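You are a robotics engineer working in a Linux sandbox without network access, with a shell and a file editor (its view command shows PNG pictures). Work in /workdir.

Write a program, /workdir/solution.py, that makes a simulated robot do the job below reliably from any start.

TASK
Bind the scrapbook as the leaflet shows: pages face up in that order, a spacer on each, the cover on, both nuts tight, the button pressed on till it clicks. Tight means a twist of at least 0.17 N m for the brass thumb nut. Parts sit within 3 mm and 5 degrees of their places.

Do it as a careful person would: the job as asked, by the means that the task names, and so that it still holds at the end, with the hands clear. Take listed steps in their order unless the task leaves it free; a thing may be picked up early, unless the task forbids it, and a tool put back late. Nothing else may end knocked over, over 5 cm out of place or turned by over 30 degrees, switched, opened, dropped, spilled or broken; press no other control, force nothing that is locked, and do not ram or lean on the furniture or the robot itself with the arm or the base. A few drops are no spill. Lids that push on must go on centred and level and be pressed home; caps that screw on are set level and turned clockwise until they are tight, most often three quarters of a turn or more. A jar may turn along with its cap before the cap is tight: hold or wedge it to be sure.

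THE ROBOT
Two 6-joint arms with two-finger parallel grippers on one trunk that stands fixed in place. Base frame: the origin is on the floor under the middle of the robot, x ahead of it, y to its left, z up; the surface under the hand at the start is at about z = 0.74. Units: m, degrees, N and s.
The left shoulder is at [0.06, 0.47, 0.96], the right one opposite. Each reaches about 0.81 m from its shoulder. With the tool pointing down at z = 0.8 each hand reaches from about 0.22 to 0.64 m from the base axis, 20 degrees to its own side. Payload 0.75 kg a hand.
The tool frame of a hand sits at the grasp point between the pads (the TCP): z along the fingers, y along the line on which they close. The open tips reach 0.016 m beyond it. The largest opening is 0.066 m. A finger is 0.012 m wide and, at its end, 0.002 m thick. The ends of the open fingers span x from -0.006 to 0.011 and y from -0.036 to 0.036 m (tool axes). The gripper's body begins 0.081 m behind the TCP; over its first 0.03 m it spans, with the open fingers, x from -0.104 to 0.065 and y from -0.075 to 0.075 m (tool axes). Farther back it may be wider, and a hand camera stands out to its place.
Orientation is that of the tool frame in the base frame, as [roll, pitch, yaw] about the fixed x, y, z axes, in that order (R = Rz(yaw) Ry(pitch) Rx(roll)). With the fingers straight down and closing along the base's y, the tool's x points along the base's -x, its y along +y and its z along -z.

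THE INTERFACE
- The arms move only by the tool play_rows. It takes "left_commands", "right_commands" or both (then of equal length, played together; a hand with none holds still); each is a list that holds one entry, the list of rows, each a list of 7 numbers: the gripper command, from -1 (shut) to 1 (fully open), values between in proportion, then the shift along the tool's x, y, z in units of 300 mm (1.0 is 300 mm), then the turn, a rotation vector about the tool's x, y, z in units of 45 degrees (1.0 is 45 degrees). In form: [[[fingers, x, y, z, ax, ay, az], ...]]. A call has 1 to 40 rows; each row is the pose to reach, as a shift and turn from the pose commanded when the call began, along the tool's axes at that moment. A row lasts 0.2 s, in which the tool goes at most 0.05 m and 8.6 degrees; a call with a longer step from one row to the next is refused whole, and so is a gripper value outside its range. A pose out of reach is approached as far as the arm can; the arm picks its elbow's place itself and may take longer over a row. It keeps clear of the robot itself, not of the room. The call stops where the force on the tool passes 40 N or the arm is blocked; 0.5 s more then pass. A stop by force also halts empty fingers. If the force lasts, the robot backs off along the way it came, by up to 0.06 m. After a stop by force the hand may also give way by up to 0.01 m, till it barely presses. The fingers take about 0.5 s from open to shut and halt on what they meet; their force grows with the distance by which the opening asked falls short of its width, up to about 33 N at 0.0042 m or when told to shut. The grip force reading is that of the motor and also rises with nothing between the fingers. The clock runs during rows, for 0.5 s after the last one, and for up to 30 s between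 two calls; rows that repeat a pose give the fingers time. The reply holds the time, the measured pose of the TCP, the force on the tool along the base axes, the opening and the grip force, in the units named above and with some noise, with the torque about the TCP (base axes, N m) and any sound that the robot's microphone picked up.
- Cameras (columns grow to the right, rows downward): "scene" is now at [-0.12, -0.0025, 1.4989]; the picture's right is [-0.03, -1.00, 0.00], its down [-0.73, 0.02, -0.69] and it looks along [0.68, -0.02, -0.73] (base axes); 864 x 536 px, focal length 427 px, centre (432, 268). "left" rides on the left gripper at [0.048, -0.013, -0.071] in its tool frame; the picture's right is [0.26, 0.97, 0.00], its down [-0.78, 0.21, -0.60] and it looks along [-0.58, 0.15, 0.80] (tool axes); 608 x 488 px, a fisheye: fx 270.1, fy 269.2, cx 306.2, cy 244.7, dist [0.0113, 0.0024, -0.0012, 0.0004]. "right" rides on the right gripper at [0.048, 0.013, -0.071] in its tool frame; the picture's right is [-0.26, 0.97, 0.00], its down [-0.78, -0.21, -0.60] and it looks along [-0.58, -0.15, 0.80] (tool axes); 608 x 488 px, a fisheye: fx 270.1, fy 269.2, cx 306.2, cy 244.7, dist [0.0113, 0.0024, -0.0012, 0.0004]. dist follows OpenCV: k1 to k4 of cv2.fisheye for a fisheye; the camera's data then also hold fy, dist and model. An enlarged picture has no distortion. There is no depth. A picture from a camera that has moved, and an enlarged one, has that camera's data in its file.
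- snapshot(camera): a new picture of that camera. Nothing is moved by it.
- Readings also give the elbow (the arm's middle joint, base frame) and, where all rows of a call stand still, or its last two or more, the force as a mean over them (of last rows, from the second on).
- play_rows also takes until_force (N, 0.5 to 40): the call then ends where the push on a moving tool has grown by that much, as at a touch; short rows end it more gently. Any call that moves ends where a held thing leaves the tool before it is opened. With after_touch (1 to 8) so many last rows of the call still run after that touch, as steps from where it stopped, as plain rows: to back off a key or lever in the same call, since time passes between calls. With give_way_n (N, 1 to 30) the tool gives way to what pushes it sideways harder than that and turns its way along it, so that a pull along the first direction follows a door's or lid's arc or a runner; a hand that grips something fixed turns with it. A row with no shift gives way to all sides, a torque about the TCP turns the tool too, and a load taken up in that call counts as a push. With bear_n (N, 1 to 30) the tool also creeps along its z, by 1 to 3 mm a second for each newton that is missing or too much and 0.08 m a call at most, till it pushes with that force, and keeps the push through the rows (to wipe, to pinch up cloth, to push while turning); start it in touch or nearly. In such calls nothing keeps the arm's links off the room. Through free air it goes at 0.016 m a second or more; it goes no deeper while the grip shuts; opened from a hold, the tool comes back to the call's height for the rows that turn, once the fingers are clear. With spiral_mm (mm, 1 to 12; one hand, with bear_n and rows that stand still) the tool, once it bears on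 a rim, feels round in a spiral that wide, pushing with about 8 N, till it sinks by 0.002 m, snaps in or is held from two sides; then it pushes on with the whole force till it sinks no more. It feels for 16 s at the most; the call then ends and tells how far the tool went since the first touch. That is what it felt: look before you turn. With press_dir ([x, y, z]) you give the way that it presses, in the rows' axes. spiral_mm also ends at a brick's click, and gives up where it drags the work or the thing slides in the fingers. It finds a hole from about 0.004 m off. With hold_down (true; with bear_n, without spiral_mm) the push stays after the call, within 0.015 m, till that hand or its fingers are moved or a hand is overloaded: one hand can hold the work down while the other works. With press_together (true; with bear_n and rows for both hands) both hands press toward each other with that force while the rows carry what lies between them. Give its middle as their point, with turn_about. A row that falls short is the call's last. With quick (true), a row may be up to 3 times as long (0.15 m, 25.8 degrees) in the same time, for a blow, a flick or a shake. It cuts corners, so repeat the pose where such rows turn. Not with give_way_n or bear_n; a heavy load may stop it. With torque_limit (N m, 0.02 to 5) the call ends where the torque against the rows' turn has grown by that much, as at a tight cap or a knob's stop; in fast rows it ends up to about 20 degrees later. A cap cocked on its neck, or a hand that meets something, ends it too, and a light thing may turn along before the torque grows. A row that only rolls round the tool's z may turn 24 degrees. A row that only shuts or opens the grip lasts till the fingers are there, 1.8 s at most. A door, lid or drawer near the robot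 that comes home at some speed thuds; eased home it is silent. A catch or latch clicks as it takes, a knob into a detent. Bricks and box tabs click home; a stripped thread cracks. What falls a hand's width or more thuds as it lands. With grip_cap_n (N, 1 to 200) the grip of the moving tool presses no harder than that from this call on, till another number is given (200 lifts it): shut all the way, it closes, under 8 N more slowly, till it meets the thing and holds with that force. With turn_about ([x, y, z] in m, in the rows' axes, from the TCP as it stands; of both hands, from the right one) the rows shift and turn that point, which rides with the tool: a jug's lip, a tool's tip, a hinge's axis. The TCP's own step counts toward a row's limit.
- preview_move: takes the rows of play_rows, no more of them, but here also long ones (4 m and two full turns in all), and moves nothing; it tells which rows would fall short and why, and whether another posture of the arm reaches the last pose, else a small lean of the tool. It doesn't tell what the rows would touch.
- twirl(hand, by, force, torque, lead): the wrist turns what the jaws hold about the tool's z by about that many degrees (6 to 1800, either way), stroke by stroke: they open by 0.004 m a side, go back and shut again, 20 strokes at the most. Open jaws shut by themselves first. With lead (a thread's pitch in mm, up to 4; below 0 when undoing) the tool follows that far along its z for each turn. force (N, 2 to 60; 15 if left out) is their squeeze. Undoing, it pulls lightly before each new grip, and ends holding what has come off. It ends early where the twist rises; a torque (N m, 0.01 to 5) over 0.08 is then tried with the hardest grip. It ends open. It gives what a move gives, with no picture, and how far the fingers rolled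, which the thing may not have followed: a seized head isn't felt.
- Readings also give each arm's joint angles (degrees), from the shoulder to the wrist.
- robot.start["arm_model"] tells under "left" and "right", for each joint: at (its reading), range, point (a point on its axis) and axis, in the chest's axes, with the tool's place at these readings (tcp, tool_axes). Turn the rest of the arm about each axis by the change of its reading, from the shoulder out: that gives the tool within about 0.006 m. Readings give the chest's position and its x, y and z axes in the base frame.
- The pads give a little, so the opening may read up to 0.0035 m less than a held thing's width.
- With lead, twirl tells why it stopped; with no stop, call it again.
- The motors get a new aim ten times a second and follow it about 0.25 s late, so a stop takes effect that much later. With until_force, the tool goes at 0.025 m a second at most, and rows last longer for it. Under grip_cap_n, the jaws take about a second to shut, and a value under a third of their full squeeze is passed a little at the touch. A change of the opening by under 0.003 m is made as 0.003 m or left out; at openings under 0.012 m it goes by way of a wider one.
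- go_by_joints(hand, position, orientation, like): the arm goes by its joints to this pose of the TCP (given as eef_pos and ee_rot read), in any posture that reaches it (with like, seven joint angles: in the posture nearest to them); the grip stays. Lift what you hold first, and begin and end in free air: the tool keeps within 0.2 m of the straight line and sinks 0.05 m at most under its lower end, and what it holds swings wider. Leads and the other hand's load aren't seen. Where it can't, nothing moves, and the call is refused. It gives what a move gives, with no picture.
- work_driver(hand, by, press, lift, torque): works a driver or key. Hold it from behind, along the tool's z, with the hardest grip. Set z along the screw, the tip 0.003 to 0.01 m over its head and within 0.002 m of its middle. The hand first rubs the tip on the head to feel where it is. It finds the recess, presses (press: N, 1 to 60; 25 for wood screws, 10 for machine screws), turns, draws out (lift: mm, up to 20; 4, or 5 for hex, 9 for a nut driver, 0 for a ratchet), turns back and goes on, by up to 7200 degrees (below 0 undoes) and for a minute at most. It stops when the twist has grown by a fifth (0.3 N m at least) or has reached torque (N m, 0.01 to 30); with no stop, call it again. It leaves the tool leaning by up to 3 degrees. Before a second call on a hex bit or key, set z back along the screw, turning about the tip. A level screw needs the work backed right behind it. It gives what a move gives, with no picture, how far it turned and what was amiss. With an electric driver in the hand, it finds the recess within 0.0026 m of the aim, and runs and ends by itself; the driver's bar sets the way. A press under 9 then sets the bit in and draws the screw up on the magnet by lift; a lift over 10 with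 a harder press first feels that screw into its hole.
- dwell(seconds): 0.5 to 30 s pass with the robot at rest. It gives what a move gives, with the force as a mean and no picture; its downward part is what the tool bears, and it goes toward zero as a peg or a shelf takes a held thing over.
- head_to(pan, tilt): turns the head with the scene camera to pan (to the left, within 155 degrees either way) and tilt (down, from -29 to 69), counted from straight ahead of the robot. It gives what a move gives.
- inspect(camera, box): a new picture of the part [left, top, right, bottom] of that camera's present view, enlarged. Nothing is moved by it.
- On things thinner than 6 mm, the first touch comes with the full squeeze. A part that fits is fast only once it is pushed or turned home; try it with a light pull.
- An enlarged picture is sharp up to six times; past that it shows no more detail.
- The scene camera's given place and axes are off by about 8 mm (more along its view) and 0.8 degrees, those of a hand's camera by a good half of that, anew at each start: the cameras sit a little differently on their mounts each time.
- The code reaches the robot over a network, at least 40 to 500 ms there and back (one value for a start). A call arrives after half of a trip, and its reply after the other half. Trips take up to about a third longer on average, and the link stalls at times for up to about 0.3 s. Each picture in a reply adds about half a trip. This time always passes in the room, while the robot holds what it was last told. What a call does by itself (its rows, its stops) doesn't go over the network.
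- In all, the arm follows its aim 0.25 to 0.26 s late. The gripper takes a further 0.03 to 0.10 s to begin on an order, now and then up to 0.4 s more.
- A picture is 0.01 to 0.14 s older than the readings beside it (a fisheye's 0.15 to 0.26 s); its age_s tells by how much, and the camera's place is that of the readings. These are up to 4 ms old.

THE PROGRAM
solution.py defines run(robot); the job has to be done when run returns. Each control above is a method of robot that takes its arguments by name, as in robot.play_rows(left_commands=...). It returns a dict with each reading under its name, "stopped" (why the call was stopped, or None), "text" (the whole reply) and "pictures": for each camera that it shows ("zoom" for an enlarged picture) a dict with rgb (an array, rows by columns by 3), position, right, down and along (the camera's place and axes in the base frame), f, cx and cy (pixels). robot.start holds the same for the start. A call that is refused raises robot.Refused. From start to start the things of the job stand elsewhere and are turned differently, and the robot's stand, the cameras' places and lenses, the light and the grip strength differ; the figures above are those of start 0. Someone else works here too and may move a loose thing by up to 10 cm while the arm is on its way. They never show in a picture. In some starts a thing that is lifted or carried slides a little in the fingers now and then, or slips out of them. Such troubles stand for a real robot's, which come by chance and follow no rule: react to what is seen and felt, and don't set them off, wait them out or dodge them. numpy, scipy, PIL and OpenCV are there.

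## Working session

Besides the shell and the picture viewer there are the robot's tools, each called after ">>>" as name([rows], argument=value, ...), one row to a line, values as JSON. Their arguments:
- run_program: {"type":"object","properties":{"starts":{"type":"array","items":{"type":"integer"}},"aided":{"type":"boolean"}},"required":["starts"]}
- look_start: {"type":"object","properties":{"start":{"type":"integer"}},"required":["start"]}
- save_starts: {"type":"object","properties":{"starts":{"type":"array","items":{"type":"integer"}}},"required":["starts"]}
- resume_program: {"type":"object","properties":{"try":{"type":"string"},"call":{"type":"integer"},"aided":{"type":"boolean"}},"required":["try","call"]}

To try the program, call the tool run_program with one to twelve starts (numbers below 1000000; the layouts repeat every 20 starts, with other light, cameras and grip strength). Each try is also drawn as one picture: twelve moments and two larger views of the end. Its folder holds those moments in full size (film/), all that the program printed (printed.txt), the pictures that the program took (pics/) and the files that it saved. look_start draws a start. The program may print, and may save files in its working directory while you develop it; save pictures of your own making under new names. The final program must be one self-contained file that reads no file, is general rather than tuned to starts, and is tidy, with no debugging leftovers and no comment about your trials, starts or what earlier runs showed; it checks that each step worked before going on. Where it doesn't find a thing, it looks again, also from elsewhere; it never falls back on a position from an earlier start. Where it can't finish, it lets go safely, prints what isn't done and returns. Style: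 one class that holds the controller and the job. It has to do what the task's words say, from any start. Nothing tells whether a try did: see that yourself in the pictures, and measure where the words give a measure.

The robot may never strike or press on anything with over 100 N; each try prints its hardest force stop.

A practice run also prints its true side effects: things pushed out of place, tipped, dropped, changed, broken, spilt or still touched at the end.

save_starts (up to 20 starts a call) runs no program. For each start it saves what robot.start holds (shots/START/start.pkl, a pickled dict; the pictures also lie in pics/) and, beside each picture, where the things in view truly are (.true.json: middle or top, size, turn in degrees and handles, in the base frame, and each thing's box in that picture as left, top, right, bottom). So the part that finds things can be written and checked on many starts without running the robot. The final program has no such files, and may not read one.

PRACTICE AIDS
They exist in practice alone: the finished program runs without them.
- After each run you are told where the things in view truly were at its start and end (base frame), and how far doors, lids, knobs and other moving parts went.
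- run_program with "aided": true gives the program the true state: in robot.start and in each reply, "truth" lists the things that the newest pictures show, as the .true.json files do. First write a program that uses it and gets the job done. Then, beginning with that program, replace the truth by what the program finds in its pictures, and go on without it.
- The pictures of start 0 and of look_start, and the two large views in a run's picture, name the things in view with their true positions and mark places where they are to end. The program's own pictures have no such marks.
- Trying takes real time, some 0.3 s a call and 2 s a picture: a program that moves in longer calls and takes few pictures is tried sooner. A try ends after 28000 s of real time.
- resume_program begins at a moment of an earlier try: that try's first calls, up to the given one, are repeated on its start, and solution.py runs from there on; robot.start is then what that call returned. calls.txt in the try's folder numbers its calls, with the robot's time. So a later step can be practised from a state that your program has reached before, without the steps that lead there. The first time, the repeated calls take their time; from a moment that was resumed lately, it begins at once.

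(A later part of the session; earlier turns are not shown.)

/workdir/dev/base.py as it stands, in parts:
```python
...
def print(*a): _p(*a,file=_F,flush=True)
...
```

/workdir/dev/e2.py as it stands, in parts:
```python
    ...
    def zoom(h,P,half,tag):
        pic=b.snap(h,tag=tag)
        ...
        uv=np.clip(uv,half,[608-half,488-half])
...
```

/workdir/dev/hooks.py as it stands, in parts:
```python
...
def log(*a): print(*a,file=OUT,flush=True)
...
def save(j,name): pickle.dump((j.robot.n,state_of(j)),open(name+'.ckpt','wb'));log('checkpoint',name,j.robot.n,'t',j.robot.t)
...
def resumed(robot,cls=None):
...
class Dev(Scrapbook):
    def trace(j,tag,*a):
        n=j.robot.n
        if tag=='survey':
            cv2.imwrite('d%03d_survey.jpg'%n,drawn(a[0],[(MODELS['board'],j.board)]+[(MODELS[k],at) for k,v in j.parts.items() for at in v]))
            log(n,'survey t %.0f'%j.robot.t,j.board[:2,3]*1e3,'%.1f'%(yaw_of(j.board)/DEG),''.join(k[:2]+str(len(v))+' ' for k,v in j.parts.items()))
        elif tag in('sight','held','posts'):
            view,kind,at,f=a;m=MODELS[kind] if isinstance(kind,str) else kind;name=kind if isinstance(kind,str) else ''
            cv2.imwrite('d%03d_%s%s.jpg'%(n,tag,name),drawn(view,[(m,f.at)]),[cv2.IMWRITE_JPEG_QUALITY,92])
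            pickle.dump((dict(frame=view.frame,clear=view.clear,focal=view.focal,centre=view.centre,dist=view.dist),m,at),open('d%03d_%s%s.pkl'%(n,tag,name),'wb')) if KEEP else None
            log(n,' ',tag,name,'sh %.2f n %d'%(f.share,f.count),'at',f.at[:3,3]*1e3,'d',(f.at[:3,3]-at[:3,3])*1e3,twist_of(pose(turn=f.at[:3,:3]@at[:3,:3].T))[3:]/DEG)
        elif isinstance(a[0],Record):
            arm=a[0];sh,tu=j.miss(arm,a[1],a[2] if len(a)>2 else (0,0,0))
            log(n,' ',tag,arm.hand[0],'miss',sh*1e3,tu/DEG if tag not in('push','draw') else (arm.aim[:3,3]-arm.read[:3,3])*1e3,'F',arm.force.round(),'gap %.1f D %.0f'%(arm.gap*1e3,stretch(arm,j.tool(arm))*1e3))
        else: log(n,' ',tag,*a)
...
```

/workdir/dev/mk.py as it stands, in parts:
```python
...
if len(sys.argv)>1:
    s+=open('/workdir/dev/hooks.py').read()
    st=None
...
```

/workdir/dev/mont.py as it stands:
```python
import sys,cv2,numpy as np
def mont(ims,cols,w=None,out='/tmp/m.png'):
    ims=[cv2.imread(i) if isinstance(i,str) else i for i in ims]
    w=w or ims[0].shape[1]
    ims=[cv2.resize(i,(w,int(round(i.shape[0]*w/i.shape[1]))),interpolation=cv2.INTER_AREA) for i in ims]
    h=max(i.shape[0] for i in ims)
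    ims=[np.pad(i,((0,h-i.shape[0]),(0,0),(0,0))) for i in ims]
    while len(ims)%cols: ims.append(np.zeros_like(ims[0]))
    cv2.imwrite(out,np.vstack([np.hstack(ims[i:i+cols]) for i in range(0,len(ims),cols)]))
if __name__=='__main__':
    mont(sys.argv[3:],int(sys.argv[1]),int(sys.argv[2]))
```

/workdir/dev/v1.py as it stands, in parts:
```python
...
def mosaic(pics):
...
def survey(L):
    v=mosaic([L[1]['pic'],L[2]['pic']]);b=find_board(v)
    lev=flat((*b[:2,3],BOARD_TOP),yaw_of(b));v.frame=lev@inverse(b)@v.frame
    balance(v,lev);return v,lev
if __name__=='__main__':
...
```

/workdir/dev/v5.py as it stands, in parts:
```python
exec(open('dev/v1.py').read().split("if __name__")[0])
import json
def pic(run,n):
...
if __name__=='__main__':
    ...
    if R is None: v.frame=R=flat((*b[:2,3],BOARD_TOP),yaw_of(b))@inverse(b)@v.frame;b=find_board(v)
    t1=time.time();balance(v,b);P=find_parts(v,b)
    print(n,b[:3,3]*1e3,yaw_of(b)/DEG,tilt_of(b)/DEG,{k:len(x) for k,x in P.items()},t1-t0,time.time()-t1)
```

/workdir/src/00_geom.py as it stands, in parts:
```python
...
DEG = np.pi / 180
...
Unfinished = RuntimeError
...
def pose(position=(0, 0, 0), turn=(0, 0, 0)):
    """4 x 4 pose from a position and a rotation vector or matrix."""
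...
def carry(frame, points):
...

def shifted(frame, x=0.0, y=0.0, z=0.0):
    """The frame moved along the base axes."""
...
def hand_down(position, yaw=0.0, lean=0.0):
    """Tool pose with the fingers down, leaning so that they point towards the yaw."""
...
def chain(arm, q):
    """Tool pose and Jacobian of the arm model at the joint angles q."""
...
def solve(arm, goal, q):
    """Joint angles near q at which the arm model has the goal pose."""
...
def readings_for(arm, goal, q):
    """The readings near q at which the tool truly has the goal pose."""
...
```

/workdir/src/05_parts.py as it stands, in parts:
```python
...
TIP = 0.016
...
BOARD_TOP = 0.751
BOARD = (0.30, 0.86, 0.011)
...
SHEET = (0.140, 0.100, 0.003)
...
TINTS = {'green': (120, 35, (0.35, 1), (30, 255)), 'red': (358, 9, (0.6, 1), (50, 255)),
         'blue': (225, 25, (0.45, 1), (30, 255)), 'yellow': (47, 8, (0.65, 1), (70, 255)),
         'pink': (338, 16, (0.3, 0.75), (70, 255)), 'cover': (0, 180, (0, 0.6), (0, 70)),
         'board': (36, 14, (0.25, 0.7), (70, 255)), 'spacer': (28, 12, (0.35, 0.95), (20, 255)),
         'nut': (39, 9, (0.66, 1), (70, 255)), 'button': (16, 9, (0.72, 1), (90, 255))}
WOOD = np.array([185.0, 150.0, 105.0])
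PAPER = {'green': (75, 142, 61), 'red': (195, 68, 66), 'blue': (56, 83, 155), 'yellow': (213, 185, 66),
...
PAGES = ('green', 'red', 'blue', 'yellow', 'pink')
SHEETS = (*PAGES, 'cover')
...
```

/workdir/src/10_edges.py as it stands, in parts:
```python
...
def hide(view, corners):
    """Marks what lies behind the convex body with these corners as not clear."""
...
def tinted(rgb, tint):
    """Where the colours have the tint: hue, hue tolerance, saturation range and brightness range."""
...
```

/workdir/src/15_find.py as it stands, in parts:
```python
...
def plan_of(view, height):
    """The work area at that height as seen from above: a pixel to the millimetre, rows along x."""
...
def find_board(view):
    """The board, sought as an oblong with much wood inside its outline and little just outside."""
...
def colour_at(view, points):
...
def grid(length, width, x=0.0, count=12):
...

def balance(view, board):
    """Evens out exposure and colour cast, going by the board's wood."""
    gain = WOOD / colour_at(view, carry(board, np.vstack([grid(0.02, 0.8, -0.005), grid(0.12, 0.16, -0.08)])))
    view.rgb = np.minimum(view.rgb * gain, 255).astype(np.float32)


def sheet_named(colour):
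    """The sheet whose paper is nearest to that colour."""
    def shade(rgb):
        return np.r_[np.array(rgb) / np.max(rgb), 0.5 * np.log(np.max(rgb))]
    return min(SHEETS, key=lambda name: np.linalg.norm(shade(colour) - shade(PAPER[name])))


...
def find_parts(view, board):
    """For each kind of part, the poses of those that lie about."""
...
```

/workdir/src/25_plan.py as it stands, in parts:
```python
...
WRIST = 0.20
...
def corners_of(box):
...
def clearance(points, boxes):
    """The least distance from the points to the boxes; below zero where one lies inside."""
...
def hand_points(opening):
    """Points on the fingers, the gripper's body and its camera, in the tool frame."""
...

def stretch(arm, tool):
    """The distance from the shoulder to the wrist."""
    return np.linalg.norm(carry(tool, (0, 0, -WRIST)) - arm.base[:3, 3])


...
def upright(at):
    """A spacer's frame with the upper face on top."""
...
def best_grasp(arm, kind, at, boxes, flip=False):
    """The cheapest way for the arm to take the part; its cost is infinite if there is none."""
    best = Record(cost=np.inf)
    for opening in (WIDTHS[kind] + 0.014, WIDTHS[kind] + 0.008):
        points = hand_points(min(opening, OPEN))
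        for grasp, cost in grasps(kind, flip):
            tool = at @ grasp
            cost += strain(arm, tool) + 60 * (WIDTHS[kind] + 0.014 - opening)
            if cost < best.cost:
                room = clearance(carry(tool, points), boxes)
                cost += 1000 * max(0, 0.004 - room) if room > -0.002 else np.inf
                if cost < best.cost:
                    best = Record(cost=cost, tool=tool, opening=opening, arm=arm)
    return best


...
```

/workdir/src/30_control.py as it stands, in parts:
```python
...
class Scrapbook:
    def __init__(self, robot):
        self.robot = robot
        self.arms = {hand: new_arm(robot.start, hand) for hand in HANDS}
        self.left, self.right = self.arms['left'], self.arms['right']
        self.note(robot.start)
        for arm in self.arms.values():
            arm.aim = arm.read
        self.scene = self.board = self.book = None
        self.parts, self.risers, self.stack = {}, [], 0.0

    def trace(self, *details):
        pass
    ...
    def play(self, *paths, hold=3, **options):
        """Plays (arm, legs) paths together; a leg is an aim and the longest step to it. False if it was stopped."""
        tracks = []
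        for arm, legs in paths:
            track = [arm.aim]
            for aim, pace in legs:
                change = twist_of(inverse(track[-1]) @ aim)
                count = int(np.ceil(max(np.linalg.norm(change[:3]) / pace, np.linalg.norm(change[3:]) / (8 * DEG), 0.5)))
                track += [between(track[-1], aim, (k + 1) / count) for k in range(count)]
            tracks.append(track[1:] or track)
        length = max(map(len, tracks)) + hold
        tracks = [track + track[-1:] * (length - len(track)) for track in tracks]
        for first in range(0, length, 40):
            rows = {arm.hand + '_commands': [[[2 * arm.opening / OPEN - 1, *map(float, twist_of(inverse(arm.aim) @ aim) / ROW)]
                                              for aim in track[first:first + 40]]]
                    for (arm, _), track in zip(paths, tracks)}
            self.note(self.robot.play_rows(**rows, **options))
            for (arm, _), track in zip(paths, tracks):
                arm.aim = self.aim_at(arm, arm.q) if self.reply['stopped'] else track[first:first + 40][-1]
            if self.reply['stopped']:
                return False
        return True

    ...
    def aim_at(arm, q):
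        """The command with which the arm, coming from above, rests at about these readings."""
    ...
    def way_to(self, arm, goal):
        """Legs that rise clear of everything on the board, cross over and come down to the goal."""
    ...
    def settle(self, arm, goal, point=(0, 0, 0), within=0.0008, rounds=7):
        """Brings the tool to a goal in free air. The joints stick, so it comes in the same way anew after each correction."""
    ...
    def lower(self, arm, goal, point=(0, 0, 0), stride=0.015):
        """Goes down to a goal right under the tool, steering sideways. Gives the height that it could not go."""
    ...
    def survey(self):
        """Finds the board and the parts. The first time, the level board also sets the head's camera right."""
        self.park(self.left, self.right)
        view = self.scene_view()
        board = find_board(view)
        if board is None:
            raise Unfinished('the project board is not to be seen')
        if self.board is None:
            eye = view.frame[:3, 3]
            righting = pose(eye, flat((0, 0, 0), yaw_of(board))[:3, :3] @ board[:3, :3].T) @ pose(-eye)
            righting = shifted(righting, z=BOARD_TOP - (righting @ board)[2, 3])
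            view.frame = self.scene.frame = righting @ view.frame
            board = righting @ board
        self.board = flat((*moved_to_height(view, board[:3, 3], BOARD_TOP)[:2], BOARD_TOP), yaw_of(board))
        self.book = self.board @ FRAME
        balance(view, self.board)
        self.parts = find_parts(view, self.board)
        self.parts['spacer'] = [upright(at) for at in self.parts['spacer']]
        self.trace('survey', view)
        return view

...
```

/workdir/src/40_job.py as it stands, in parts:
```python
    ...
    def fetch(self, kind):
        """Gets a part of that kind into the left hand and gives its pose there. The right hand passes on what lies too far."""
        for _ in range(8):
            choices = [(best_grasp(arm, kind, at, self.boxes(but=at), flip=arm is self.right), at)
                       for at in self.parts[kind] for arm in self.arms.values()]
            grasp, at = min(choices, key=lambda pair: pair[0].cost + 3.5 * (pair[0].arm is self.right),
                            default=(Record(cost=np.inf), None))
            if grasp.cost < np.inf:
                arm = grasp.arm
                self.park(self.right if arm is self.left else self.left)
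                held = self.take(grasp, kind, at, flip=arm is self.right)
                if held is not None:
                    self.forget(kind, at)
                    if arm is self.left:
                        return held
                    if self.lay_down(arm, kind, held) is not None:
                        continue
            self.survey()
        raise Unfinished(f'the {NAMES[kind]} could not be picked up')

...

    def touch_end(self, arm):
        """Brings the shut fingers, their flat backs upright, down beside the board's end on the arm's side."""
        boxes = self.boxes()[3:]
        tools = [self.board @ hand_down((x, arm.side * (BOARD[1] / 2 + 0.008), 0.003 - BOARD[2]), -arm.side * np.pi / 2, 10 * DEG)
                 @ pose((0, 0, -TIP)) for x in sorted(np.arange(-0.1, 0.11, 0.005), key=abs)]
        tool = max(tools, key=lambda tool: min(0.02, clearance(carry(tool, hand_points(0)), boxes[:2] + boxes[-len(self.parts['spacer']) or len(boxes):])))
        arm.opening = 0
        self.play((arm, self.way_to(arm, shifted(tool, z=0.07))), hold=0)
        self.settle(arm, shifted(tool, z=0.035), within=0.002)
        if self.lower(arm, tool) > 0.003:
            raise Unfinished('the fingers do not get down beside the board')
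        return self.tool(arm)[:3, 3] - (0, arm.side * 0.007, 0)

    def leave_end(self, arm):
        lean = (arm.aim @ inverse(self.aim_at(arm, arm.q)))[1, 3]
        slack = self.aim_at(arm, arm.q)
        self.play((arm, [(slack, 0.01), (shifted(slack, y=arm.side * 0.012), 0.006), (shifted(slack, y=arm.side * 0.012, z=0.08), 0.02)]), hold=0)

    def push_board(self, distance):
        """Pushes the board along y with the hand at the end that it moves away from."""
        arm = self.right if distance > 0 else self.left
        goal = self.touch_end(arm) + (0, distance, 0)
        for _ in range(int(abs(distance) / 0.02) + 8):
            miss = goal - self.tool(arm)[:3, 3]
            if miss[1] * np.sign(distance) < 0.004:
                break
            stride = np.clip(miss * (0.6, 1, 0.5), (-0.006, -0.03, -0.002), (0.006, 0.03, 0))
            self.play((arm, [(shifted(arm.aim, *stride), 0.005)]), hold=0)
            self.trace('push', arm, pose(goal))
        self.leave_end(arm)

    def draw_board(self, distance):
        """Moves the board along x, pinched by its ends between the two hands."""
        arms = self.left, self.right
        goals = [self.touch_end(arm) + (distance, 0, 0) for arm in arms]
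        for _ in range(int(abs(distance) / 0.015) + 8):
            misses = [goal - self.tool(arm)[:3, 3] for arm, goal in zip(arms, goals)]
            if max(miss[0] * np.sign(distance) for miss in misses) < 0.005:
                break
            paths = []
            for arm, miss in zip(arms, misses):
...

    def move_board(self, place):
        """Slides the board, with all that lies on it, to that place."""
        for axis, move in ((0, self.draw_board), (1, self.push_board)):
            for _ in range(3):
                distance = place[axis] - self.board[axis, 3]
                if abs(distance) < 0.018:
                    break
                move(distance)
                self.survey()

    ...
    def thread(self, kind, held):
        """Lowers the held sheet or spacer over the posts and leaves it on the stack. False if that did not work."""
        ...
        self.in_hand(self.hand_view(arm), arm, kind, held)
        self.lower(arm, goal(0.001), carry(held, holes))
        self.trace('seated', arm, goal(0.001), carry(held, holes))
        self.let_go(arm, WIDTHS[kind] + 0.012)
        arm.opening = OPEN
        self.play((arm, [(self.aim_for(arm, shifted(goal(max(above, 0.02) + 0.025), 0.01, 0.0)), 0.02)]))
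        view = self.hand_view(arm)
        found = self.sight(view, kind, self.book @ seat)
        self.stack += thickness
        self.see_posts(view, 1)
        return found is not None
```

```bash
cd /workdir && python3 - <<'E'
p='src/05_parts.py';s=open(p).read()
s=s.replace("WOOD = np.array([185.0, 150.0, 105.0])","WOOD = np.array([183.0, 154.0, 112.0])\nCASTS = [(1, 1, 1), (0.96, 1, 1.09), (1.04, 1, 0.92), (1, 0.94, 1), (1, 1.06, 1)]").replace("'pink': (338, 16,","'pink': (341, 17,")
open(p,'w').write(s)
p='src/15_find.py';s=open(p).read()
a=s.index('def balance');b=s.index('def sheet_named')
s=s[:a]+'''def balanced(view, board, cast=1.0):
    """The view with exposure and colour cast evened out, going by the board's bare wood."""
    bare = np.vstack([grid(0.02, 0.8, -0.005), grid(0.12, 0.16, -0.08)])
    gain = WOOD * cast / colour_at(view, carry(board, bare))
    return Record(**vars(view) | {'rgb': np.minimum(view.rgb * gain, 255).astype(np.float32)})


'''+s[b:]
open(p,'w').write(s)
p='src/25_plan.py';s=open(p).read()
s=s.replace('''def stretch(arm, tool):
    """The distance from the shoulder to the wrist."""
    return np.linalg.norm(carry(tool, (0, 0, -WRIST)) - arm.base[:3, 3])
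''','''def shoulder(arm):
    return arm.base[:3, 3] + arm.errors[6:9]


def stretch(arm, tool):
    """The distance from the shoulder to the wrist."""
    return np.linalg.norm(carry(tool, (0, 0, -WRIST)) - shoulder(arm))
''').replace("best = Record(cost=np.inf)","best = Record(cost=np.inf, arm=arm)")
open(p,'w').write(s)
p='src/30_control.py';s=open(p).read()
s=s.replace('''            for (arm, _), track in zip(paths, tracks):
                arm.aim = self.aim_at(arm, arm.q) if self.reply['stopped'] else track[first:first + 40][-1]
''','''            for (arm, _), track in zip(paths, tracks):
                arm.aim = arm.read if self.reply['stopped'] else track[first:first + 40][-1]
''')
a=s.index("        balance(view, self.board)");b=s.index("        self.trace('survey', view)")
s=s[:a]+'''        hide(view, corners_of((self.book @ pose((0, 0, self.stack / 2)), (*SHEET[:2], self.stack))))
        self.parts = {kind: [] for kind in self.wanted}
        for cast in CASTS:
            if any(len(self.parts[kind]) < count for kind, count in self.wanted.items()):
                found = find_parts(balanced(view, self.board, cast), self.board)
                self.parts = {kind: max(poses, found[kind], key=len) for kind, poses in self.parts.items()}
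        self.parts['spacer'] = [upright(at) for at in self.parts['spacer']]
'''+s[b:]
s=s.replace("        self.parts, self.risers, self.stack = {}, [], 0.0\n","        self.parts, self.risers, self.stack = {}, [], 0.0\n        self.wanted = dict.fromkeys(SHEETS, 1) | {'spacer': len(PAGES), 'nut': 2, 'button': 1}\n")
open(p,'w').write(s)
p='src/40_job.py';s=open(p).read()
a=s.index("    def touch_end");b=s.index("    def move_board")
s=s[:a]+'''    def touch_end(self, arm):
        """Brings the shut fingers, their flat backs upright, down beside the board's end. Gives their pose in touch."""
        boxes, gap = self.boxes()[3:], 0.008
        tools = [self.board @ hand_down((x, arm.side * (BOARD[1] / 2 + gap), 0.005 - BOARD[2]), -arm.side * np.pi / 2, 10 * DEG)
                 @ pose((0, 0, -TIP)) for x in sorted(np.arange(-0.1, 0.11, 0.005), key=abs)]
        tool = max(tools, key=lambda tool: min(0.015, clearance(carry(tool, hand_points(0)), boxes)))
        arm.opening = 0
        self.play((arm, self.way_to(arm, shifted(tool, z=0.07))), hold=0)
        self.settle(arm, shifted(tool, z=0.035), within=0.002)
        if self.lower(arm, tool) > 0.003:
            raise Unfinished('the fingers do not get down beside the board')
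        return shifted(tool, y=-arm.side * gap)

    def leave_end(self, arm):
        slack = self.aim_at(arm, arm.q)
        away = shifted(slack, y=arm.side * 0.012)
        self.play((arm, [(slack, 0.01), (away, 0.006), (shifted(away, z=0.08), 0.02)]), hold=0)

    def loaded_aim(self, arm, goal, stride):
        """The aim for a stride towards the goal under the present load, which keeps the joints off their aims."""
        shift, turn = self.miss(arm, goal, (0, 0, TIP))
        tip = carry(self.tool(arm), (0, 0, TIP))
        ahead = pose(tip + np.clip(shift * (0.7, 1, 0.4), -stride, stride), 0.5 * turn) @ pose(-tip) @ self.tool(arm)
        return chain(arm, readings_for(arm, ahead, arm.q) + solve(arm, arm.aim, arm.q) - arm.q)[0]

    def push_board(self, distance):
        """Pushes the board along y with the hand at the end that it moves away from."""
        arm = self.right if distance > 0 else self.left
        goal = shifted(self.touch_end(arm), y=distance)
        for _ in range(int(abs(distance) / 0.02) + 8):
            if self.miss(arm, goal, (0, 0, TIP))[0][1] * np.sign(distance) < 0.004:
                break
            self.play((arm, [(self.loaded_aim(arm, goal, 0.025), 0.005)]), hold=0)
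            self.trace('push', arm, goal, (0, 0, TIP))
        self.leave_end(arm)

    def draw_board(self, distance):
        """Moves the board along x, pinched by its ends between the two hands."""
        arms = self.left, self.right
        goals = [shifted(self.touch_end(arm), x=distance) for arm in arms]
        for _ in range(int(abs(distance) / 0.015) + 8):
            misses = [self.miss(arm, goal, (0, 0, TIP))[0] for arm, goal in zip(arms, goals)]
            if max(miss[0] * np.sign(distance) for miss in misses) < 0.005:
                break
            paths = []
            for arm, miss in zip(arms, misses):
                pinch = -arm.side * 0.03 - (arm.aim[1, 3] - self.aim_at(arm, arm.q)[1, 3])
                pinched = shifted(arm.aim, y=pinch)
                paths.append((arm, [(pinched, 0.005), (shifted(pinched, x=np.clip(miss[0], -0.02, 0.02)), 0.003)]))
            self.play(*paths, hold=0)
            for arm, goal in zip(arms, goals):
                self.trace('draw', arm, goal, (0, 0, TIP))
        self.play(*[(arm, [(self.aim_at(arm, arm.q), 0.006)]) for arm in arms], hold=0)
        for arm in arms:
            self.leave_end(arm)

'''+s[b:]
s=s.replace('''            grasp, at = min(choices, key=lambda pair: pair[0].cost + 3.5 * (pair[0].arm is self.right),
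                            default=(Record(cost=np.inf), None))''','''            grasp, at = min(choices, key=lambda pair: pair[0].cost + 3.5 * (pair[0].arm is self.right),
                            default=(Record(cost=np.inf), None))''')
s=s.replace("        self.stack += thickness\n","        self.stack += thickness\n        self.wanted[kind] -= 1\n")
open(p,'w').write(s)
p='dev/hooks.py';s=open(p).read()
s=s.replace("tu/DEG if tag not in('push','draw') else (arm.aim[:3,3]-arm.read[:3,3])*1e3,","tu/DEG,'' if tag not in('push','draw') else (arm.aim[:3,3]-arm.read[:3,3])*1e3,")
open(p,'w').write(s)
for p in ('dev/v1.py','dev/v5.py'):
    s=open(p).read().replace("balance(v,lev);return v,lev","return balanced(v,lev),lev").replace("balance(v,b);P=find_parts(v,b)","P=find_parts(balanced(v,b),b)");open(p,'w').write(s)
E
python3 dev/v1.py 40 43 44 45 47 49 52 55 57 58 | cut -c95-260
cat > dev/e9.py <<'E'
def run(robot):
    j=resumed(robot);j.wanted=dict.fromkeys(SHEETS, 1) | {'spacer': len(PAGES), 'nut': 2, 'button': 1}
    j.move_board((max(j.board[0,3]-.04,shoulder(j.left)[0]+.38),.24))
    save(j,'moved')
    for k in ('green','spacer','red','spacer'):
        held=j.fetch(k);log('thread',k,j.thread(k,held))
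    j.survey();save(j,'four')
E
python3 dev/mk.py dev/e9.py runs/019_start43/cal.ckpt
```

```text
-2.   1.1  3.4] 90 90;    nut 2 2    button 1 1   t 1.3
  nut 2 2    button 1 1   t 1.4
  nut 2 2    button 1 1   t 1.3
-0.6  0.3  0.6] 25 36;    nut 2 2    button 1 1   t 1.3
  nut 2 2    button 1 1   t 1.3
  nut 2 2    button 1 1   t 1.4
  nut 2 2    button 1 1   t 1.3
-1.2  0.4  1.4] 27 34;    nut 2 2    button 1 1   t 1.4
 3.7 -0.3 -4.7] 29 19;    nut 2 2    button 1 1   t 1.3
  nut 2 2    button 1 1   t 1.4
resume at call 44
```

>>> resume_program(try="019_start43", call=44)

```text
start 43: the program ran to its end; ended at 402 s after 203 calls; force stops 0; side effects: none; picture: runs/020_start43/film.png
truly, at the start (base frame, m): green leaf page middle [0.56, 0.38, 0.763], turned -90.0 degrees; spacer strip middle [0.41, -0.12, 0.755], turned -88.0 degrees; red heart page middle [0.56, 0.21, 0.763], turned -90.0 degrees; spacer strip middle [0.41, -0.175, 0.755], turned -93.0 degrees; blue domino page middle [0.41, 0.38, 0.763], turned -90.0 degrees; spacer strip middle [0.41, -0.23, 0.755], turned -90.0 degrees; yellow house page middle [0.56, -0.15, 0.763], turned -90.0 degrees; spacer strip middle [0.433, -0.398, 0.755], turned 15.0 degrees; pink tile page middle [0.41, 0.21, 0.763], turned -90.0 degrees; spacer strip middle [0.352, -0.375, 0.755], turned -28.0 degrees; black front cover middle [0.56, -0.32, 0.763], turned -90.0 degrees; brass thumb nut middle [0.455, -0.022, 0.757], turned -143.0 degrees; brass thumb nut middle [0.395, -0.07, 0.757], turned -102.0 degrees; orange cover button middle [0.391, 0.102, 0.756], turned 16.0 degrees; glue book project board middle [0.485, 0.03, 0.749], turned -90.0 degrees; back cover with posts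 middle [0.545, 0.03, 0.788], turned -90.0 degrees
truly, at the end (base frame, m): green leaf page middle [0.512, 0.232, 0.76], turned -90.0 degrees; spacer strip middle [0.512, 0.292, 0.762], turned -90.0 degrees; red heart page middle [0.551, 0.2, 0.766], turned -86.0 degrees; spacer strip middle [0.512, 0.292, 0.77], turned -90.0 degrees; blue domino page middle [0.381, 0.558, 0.763], turned -90.0 degrees; spacer strip middle [0.388, -0.055, 0.755], turned -88.0 degrees; yellow house page middle [0.528, 0.032, 0.763], turned -90.0 degrees; spacer strip middle [0.407, -0.295, 0.744], turned 16.0 degrees; pink tile page middle [0.382, 0.386, 0.763], turned -90.0 degrees; spacer strip middle [0.335, -0.202, 0.755], turned -28.0 degrees; black front cover middle [0.527, -0.137, 0.763], turned -90.0 degrees; brass thumb nut middle [0.427, 0.153, 0.757], turned -142.0 degrees; brass thumb nut middle [0.37, 0.105, 0.757], turned -101.0 degrees; orange cover button middle [0.354, 0.286, 0.756], turned 33.0 degrees; glue book project board middle [0.454, 0.231, 0.749], turned -90.0 degrees; back cover with posts middle [0.513, 0.231, 0.788], turned -90.0 degrees
```

```bash
cd /workdir && cat runs/020_start43/out.txt | cut -c1-170; ls runs/020_start43/*.jpg | xargs -n1 basename | tr '\n' ' '
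```

```text
59   draw l miss [-28.9  -2.9   1.6] [-0.6  0.9 -2.9] [ -9.2 -22.3   0.9] F [14. 11. -1.] gap 0.0 D 409
59   draw r miss [-31.7   4.4   2. ] [0.6 0.8 3.2] [-15.9  26.3  -3.4] F [15. -8.  0.] gap 0.0 D 420
60   draw l miss [-9.2 -1.6  1.6] [-0.7  1.  -3.1] [ -9.6 -25.5   0.9] F [14. 15. -6.] gap 0.0 D 388
60   draw r miss [-14.7   5.6   1.6] [0.8 1.1 3.9] [-18.7  31.1  -3.8] F [ 15. -14.   2.] gap 0.0 D 401
61   draw l miss [ 0.7 -1.2  0.9] [-0.7  0.8 -3.3] [ -8.9 -26.5   0.3] F [12. 14. -0.] gap 0.0 D 379
61   draw r miss [0.4 6.2 1.5] [0.8 0.9 3.8] [-18.3  30.4  -4. ] F [ 16. -12.  -1.] gap 0.0 D 387
68 survey t 128 [439.2  27.1] 0.4 gr1 re1 bl1 ye1 pi1 co1 sp5 nu2 bu1 
75   push r miss [  0.5 216.3   1.7] [ 0.4 -0.3  1.9] [-4.2 17.1 -4.2] F [-2. -8.  4.] gap 0.0 D 401
76   push r miss [  0.1 216.8   1.9] [ 0.8 -0.5  2.8] [-5.3 41.9 -3.5] F [-15. -19.  14.] gap 0.0 D 402
77   push r miss [ -3.8 204.9   1.7] [ 1.  -0.1  3. ] [-11.7  54.7  -2.9] F [ -4. -20.   6.] gap 0.0 D 405
  STOP 78 play_rows stopped in row 5 (right hand): the arm was blocked (hand on something outside); the commanded pose is now the measured one
78   push r miss [ -2.7 179.    1.6] [0.8 0.1 1.5] [0. 0. 0.] F [-1.  0. -0.] gap 0.0 D 408
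79   push r miss [ -2.3 177.3   1.4] [ 0.9 -0.3  3.3] [-1.4 22.8  0.3] F [-8. -9. -1.] gap 0.0 D 408
80   push r miss [ -4.9 170.4   1. ] [ 0.9 -0.   3. ] [-6.9 40.6  0.4] F [ -7. -15.   4.] gap 0.0 D 411
81   push r miss [ -3.9 150.9   1.4] [ 0.7 -0.   2.1] [-11.9  45.8   1.3] F [ -8. -17.   4.] gap 0.0 D 415
82   push r miss [  1.  129.4   1.2] [ 0.6 -0.1  1.3] [-12.5  49.    1.7] F [ -7. -20.   6.] gap 0.0 D 416
83   push r miss [  0.4 104.6   1.2] [ 0.2 -0.1  0.7] [-15.7  49.5   2.2] F [ -6. -17.   2.] gap 0.0 D 424
84   push r miss [ 0.5 81.4  1.4] [ 0.4 -0.3  0.7] [-18.6  51.4   2.8] F [ -7. -21.   5.] gap 0.0 D 434
85   push r miss [-0.8 56.   1.2] [ 0.4 -0.2  0.5] [-22.9  51.1   3.3] F [ -7. -21.   4.] gap 0.0 D 445
86   push r miss [ 1.1 32.2  1.3] [ 0.  -0.1 -0.1] [-24.9  52.3   4. ] F [ -6. -22.   3.] gap 0.0 D 453
87   push r miss [1.6 6.2 1. ] [ 0.3 -0.4 -0.2] [-27.3  51.5   4.3] F [ -8. -19.   1.] gap 0.0 D 467
88   push r miss [ 7.  -7.   0.9] [ 0.1 -0.3 -1.1] [-21.8  44.8   4.7] F [ -8. -20.   2.] gap 0.0 D 469
93 survey t 170 [438.9 381.6] 0.4 gr1 re1 bl1 ye1 pi1 co1 sp5 nu2 bu2 
100   push l miss [   1.4 -120.5   12.5] [ 1.1 -0.9  0.3] [ 5.6  9.3 25.3] F [ 9.  8. -4.] gap 0.0 D 535
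101   push l miss [  0.2 -96.    7.5] [ 0.5 -0.3  0.4] [ 5.6  8.4 24.5] F [ 8.  7. -4.] gap 0.0 D 516
102   push l miss [ -0.6 -71.3   3.3] [ 0.3 -0.2 -0. ] [ 5.1  7.7 22.5] F [ 7.  6. -4.] gap 0.0 D 500
103   push l miss [ -0.  -46.2   1.1] [ 0.1 -0.2 -0. ] [ 5.5  7.4 21. ] F [ 8.  5. -4.] gap 0.0 D 484
104   push l miss [ -0.3 -21.4   0.1] [0.2 0.5 0.1] [ 5.6  6.8 19.9] F [ 7.  5. -5.] gap 0.0 D 468
105   push l miss [  3.6 -17.4  -3.5] [-0.9  1.1 -1.5] [  9.9 -10.7  15.7] F [ 7. 11. -4.] gap 0.0 D 457
106   push l miss [  6.6 -17.3  -3.5] [-1.4  0.9 -2.8] [ 15.  -28.   14.1] F [ 5. 17. -3.] gap 0.0 D 453
107   push l miss [ 4.4 -5.1 -2.9] [-1.   0.6 -1.6] [ 16.3 -33.4  13.3] F [ 5. 17. -5.] gap 0.0 D 451
108   push l miss [ 0.9  7.6 -3.4] [-0.3  0.2 -0.3] [ 15.5 -26.   11.7] F [-2. 11. -2.] gap 0.0 D 451
113 survey t 207 [440.1 230. ] 0.5 gr1 re1 bl1 ye1 pi1 co1 sp5 nu2 bu1 
checkpoint moved 113 t 207.1
118   sight green sh 1.00 n 112 at [512.7 557.2 761.2] d [-1.  -0.4 -0.6] [-0.1  0.  -0.1]
122   lowered l miss [-0.7  0.3  0.2] [ 0.2 -0.  -0.2]  F [ 1. -1.  3.] gap 66.0 D 477
123   shut l miss [-0.6  0.3  0.5] [ 0.2 -0.  -0.2]  F [1. 1. 3.] gap 53.2 D 477
127   held green sh 0.99 n 101 at [531.7 202.6 851.8] d [0.1 0.2 0.3] [ 0.  -0.4 -0. ]
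127   posts  sh 0.94 n 61 at [499.5 231.3 754. ] d [-0.6  0.7 -0. ] [ 0.  -0.1  0.1]
131   settled l miss [-0.   0.5 -1. ] [0.1 0.  0.1]  F [ 3. -2.  2.] gap 53.2 D 529
132   held green sh 0.96 n 98 at [499.3 230.8 839.1] d [0. 0. 0.] [-0.  0.  0.]
134   at tips l miss [ 0.1  0.3 -0.1] [0.3 0.3 0.1]  F [ 2. -0.  3.] gap 53.2 D 526
137   threaded l miss [0.  0.6 0.5] [ 0.4  0.4 -0. ]  F [ 1. -0.  2.] gap 53.2 D 524
138   held green sh 0.91 n 93 at [499.5 230.7 814.9] d [0.  0.  0.1] [ 0.   0.1 -0. ]
143   seated l miss [ 0.6  0.3 -0.2] [ 0.4  0.3 -0. ]  F [-0.  0.  4.] gap 53.2 D 519
147   sight green sh 0.95 n 119 at [498.6 231.1 758.5] d [-0.9 -0.1  1.5] [-0.3  0.1 -0.1]
147   posts  sh 0.74 n 66 at [499.5 232.6 754. ] d [-0.   1.3  0. ] [-0.  -0.  -0.1]
thread green True
152   sight spacer sh 0.97 n 137 at [372.5  53.8 755. ] d [-0.3  0.4  0. ] [1.  0.3 0. ]
156   lowered l miss [0.5 0.8 0.1] [0.9 0.5 0. ]  F [-1.  2.  2.] gap 34.0 D 528
157   shut l miss [0.6 0.7 0.6] [0.8 0.5 0. ]  F [-2.  3.  2.] gap 18.8 D 528
161   held spacer sh 0.84 n 58 at [528.1 264.5 846.7] d [-0.1 -0.   0.8] [0.1 0.3 0. ]
161   posts  sh 0.73 n 76 at [498.8 234.4 754. ] d [-0.7  1.8 -0. ] [-0.1  0.2  0.8]
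165   settled l miss [ 0.3 -0.4  0.5] [ 0.3  0.1 -0.3]  F [1. 0. 2.] gap 18.8 D 489
166   held spacer sh 0.93 n 65 at [497.2 294.9 838.5] d [-0.  0.  0.] [0.7 0.1 0. ]
168   at tips l miss [ 0.3 -0.   0.6] [-0.4  0.  -0.3]  F [ 1. -1.  4.] gap 18.8 D 488
170   threaded l miss [ -2.5   1.  -12.8] [-0.1  0.8 -0.2]  F [-6.  3. 25.] gap 18.8 D 487
171   held spacer sh 0.93 n 64 at [500.  293.5 828.8] d [-0.   0.   0.1] [ 0.2  1.2 -0.1]
177   seated l miss [-1.1  2.4 -0.4] [0.3 1.8 0.3]  F [ 8. -4. 13.] gap 18.8 D 476
181   sight spacer sh 0.88 n 99 at [498.1 291.3 762.9] d [ 0.7 -3.   2. ] [ 0.4  0.6 -0.8]
181   posts  sh 0.42 n 56 at [498.  235.4 754. ] d [-0.8  1.  -0. ] [-0.1 -0.1  1.1]
thread spacer True
186   sight red sh 0.99 n 113 at [514.5 387.1 761.2] d [-1.1  0.9 -0.1] [-0.1  0.3 -1.8]
191   lowered l miss [-0.3  0.6  0.9] [-0.2  0.4 -1.7]  F [ 1. -0.  5.] gap 55.8 D 488
192   shut l miss [-0.4  0.4  1. ] [-0.1  0.4 -1.6]  F [ 1. -0.  5.] gap 39.6 D 488
196   held red sh 0.98 n 96 at [528.8 206.7 846.4] d [0.3 0.2 0.1] [ 0.2 -0.1 -0.2]
196   posts  sh 0.71 n 10 at [499.1 234.5 754. ] d [ 0.4  0.1 -0. ] [ 0.  -0.  -0.1]
thread red False
201   sight spacer sh 1.00 n 152 at [373.7  -0.6 754.7] d [-0.2  0.7 -0.3] [ 2.   0.  -0.1]
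206   sight spacer sh 1.00 n 119 at [374.   -0.8 754.8] d [ 0.3 -0.3  0.1] [-1.1  0.2 -0.1]
210   lowered l miss [ 1.6 -0.  -0.1] [-1.5 -0.4 -0. ]  F [-6.  9.  4.] gap 33.6 D 539
211   shut l miss [ 0.6  0.2 -0.2] [-1.5 -0.1  0.1]  F [-4.  8.  3.] gap 18.8 D 539
215   held spacer sh 0.85 n 80 at [524.1 267.2 843.6] d [-1.   0.4  0.7] [2.7 0.8 0.2]
215   posts  sh 0.95 n 75 at [498.9 232.4 754. ] d [ 0.1 -2.   0. ] [ 0.  -0.1 -2. ]
221   settled l miss [ 0.3 -0.6 -0.2] [ 0.1 -0.5  0.1]  F [ 1. -0.  3.] gap 18.8 D 425
222   held spacer sh 0.86 n 70 at [499.3 293.1 839.3] d [-0.1 -0.1  0.1] [-0.9  0.1  0. ]
224   at tips l miss [ 0.4 -0.2 -0.1] [ 1.  -0.7  0. ]  F [-1.  0.  2.] gap 18.8 D 424
227   threaded l miss [0.8 1.5 0.4] [ 1.1 -0.7  0.1]  F [-1.  1.  4.] gap 18.8 D 422
228   held spacer sh 0.78 n 73 at [498.6 290.8 816. ] d [-0.3 -0.1  0.4] [0.9 0.7 0.3]
239   seated l miss [-1.   1.4 -0.7] [1.7 0.5 0.7]  F [-0. -2. 15.] gap 18.8 D 415
243   sight spacer sh 0.81 n 96 at [498.3 291.9 770.9] d [-1.4 -0.5  2. ] [0.3 0.3 1.1]
243   posts  sh 0.99 n 123 at [500.4 231.2 754. ] d [ 1.6 -1.2  0. ] [-0.1 -0.   1. ]
thread spacer True
247 survey t 401 [440.2 230. ] 0.5 gr0 re1 bl1 ye1 pi1 co1 sp3 nu2 bu1 
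checkpoint four 247 t 401.4
d068_survey.jpg d093_survey.jpg d113_survey.jpg d118_sightgreen.jpg d127_heldgreen.jpg d127_posts.jpg d132_heldgreen.jpg d138_heldgreen.jpg d147_posts.jpg d147_sightgreen.jpg d152_sightspacer.jpg d161_heldspacer.jpg d161_posts.jpg d166_heldspacer.jpg d171_heldspacer.jpg d181_posts.jpg d181_sightspacer.jpg d186_sightred.jpg d196_heldred.jpg d196_posts.jpg d201_sightspacer.jpg d206_sightspacer.jpg d215_heldspacer.jpg d215_posts.jpg d222_heldspacer.jpg d228_heldspacer.jpg d243_posts.jpg d243_sightspacer.jpg d247_survey.jpg 
```

```bash
cd /workdir && rm -f /tmp/m.png; cd runs/020_start43; python3 ../../dev/mont.py 3 600 d127_posts.jpg d132_heldgreen.jpg d147_posts.jpg d161_posts.jpg d171_heldspacer.jpg d181_posts.jpg d196_posts.jpg d215_posts.jpg d243_posts.jpg
```

```text
(no output)
```

View /tmp/m.png

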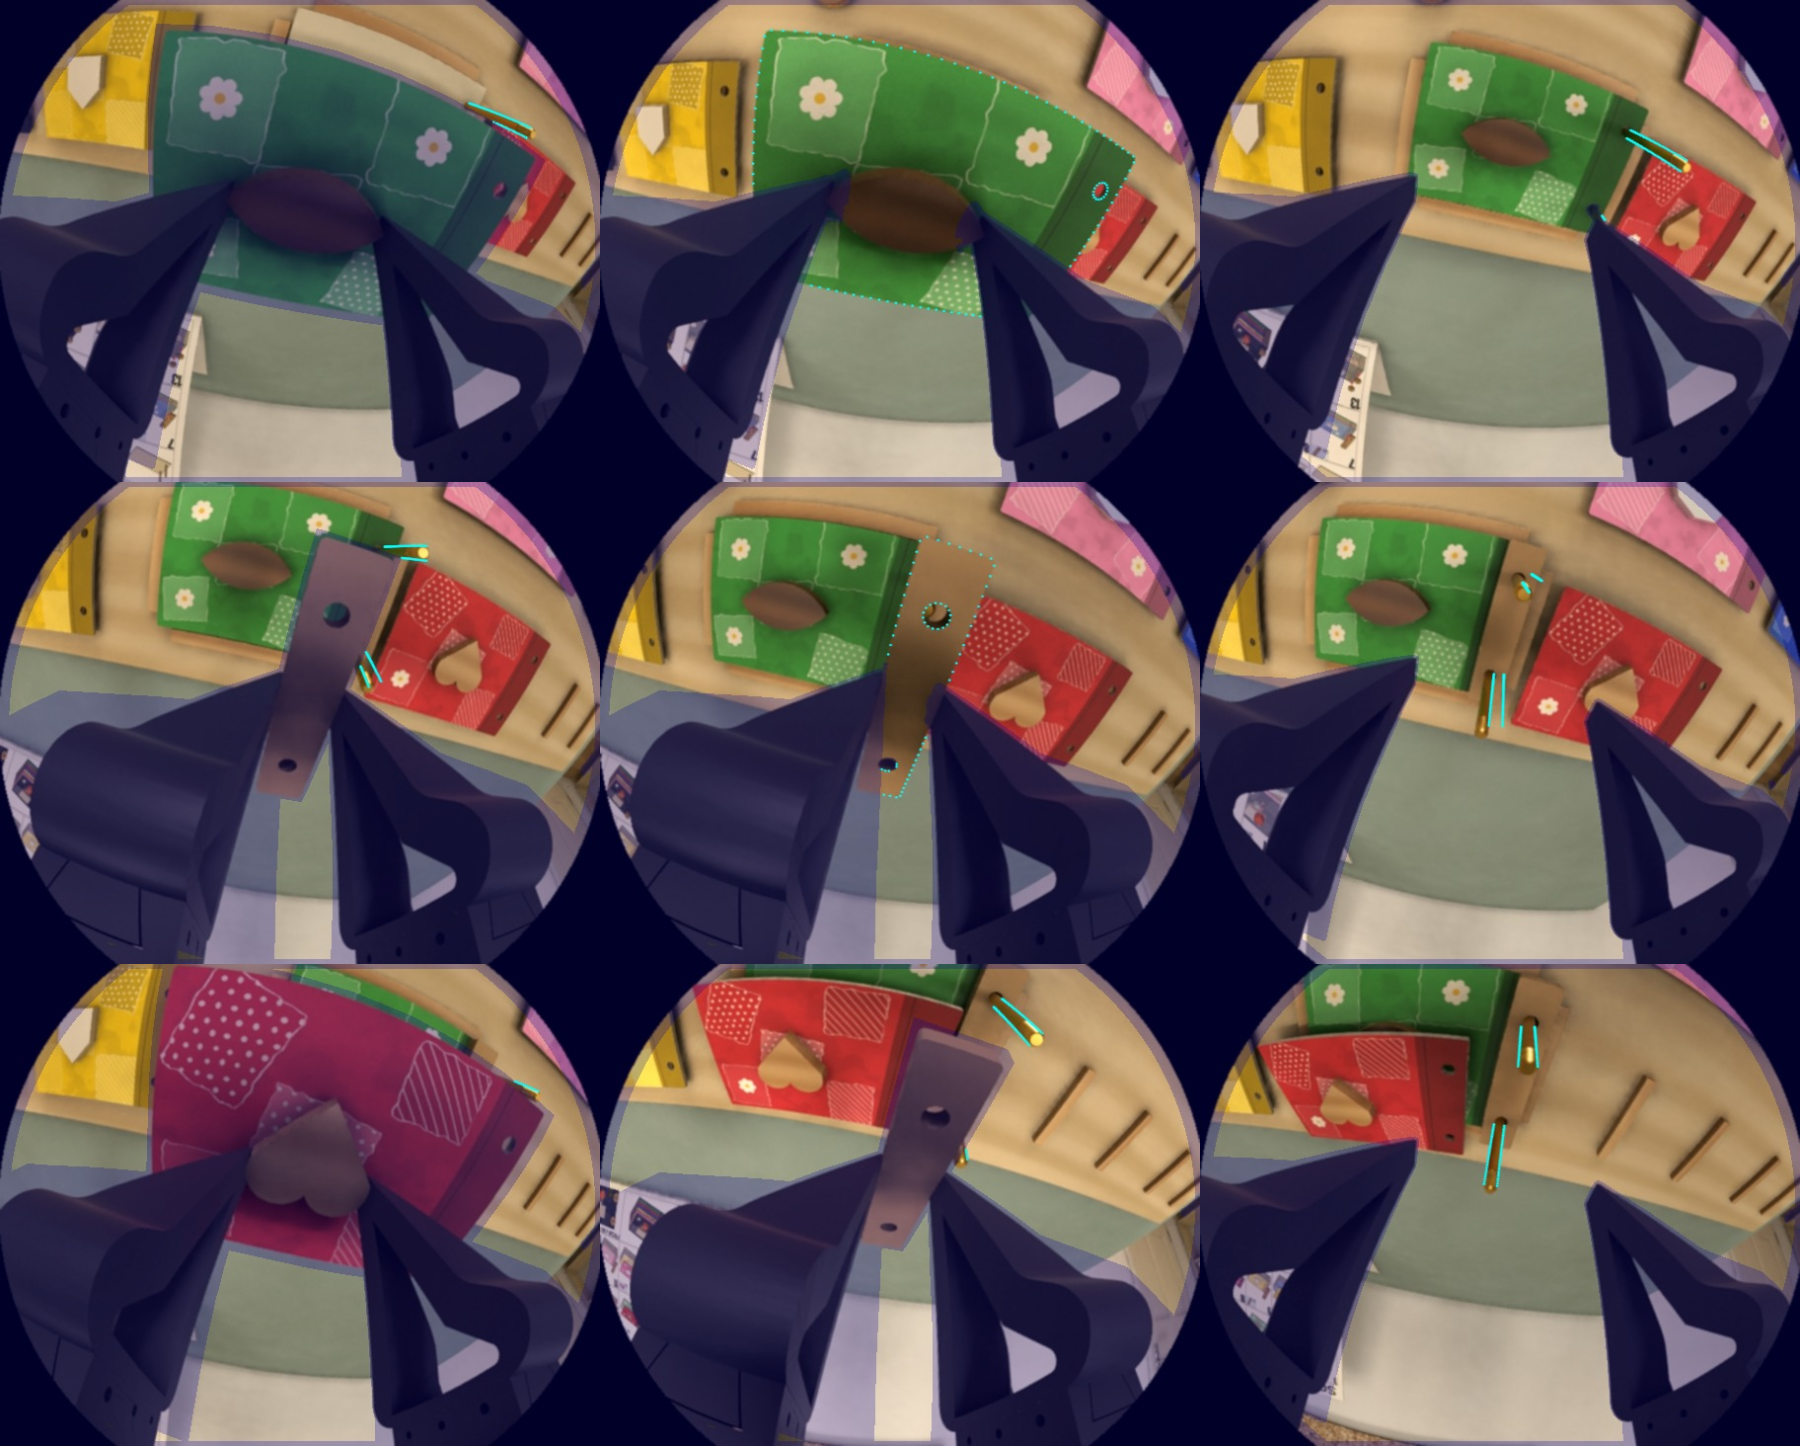

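```bash
cd /workdir && ls runs/020_start43/pics | grep zoom.png | tr '\n' ' '; cat > /tmp/t.py <<'E'
exec(open('dev/v5.py').read().split("if __name__")[0])
run='runs/020_start43'
ns=sorted(int(f.split('/')[-1][:3]) for f in glob.glob(run+'/pics/*zoom.png'))[::3]
n,st=pickle.load(open(run+'/moved.ckpt','rb'))
o=[]
for n in ns[1:3]:
    v=mosaic([pic(run,n+k) for k in range(3)]);v.frame=st['scene'].frame
    plan=plan_of(v,BOARD_TOP);w=tinted(plan,TINTS['board'])
    print(n,find_board(v)[:2,3])
    o+= [plan[::-1,::-1,::-1].astype(np.uint8),np.dstack([w[::-1,::-1]*255]*3).astype(np.uint8)]
cv2.imwrite('/tmp/m.png',cv2.resize(np.vstack([np.hstack(o[:2]),np.hstack(o[2:])]),None,fx=.5,fy=.5))
E
python3 /tmp/t.py
```

```text
086_zoom.png 087_zoom.png 088_zoom.png 116_zoom.png 117_zoom.png 118_zoom.png 139_zoom.png 140_zoom.png 141_zoom.png 285_zoom.png 286_zoom.png 287_zoom.png Traceback (most recent call last):
  File "/tmp/t.py", line 1, in <module>
    exec(open('dev/v5.py').read().split("if __name__")[0])
    ~~~~^^^^^^^^^^^^^^^^^^^^^^^^^^^^^^^^^^^^^^^^^^^^^^^^^^
  File "<string>", line 1
    exec(open('dev/v1.py').read().split("
                                        ^
SyntaxError: unterminated string literal (detected at line 1)
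```

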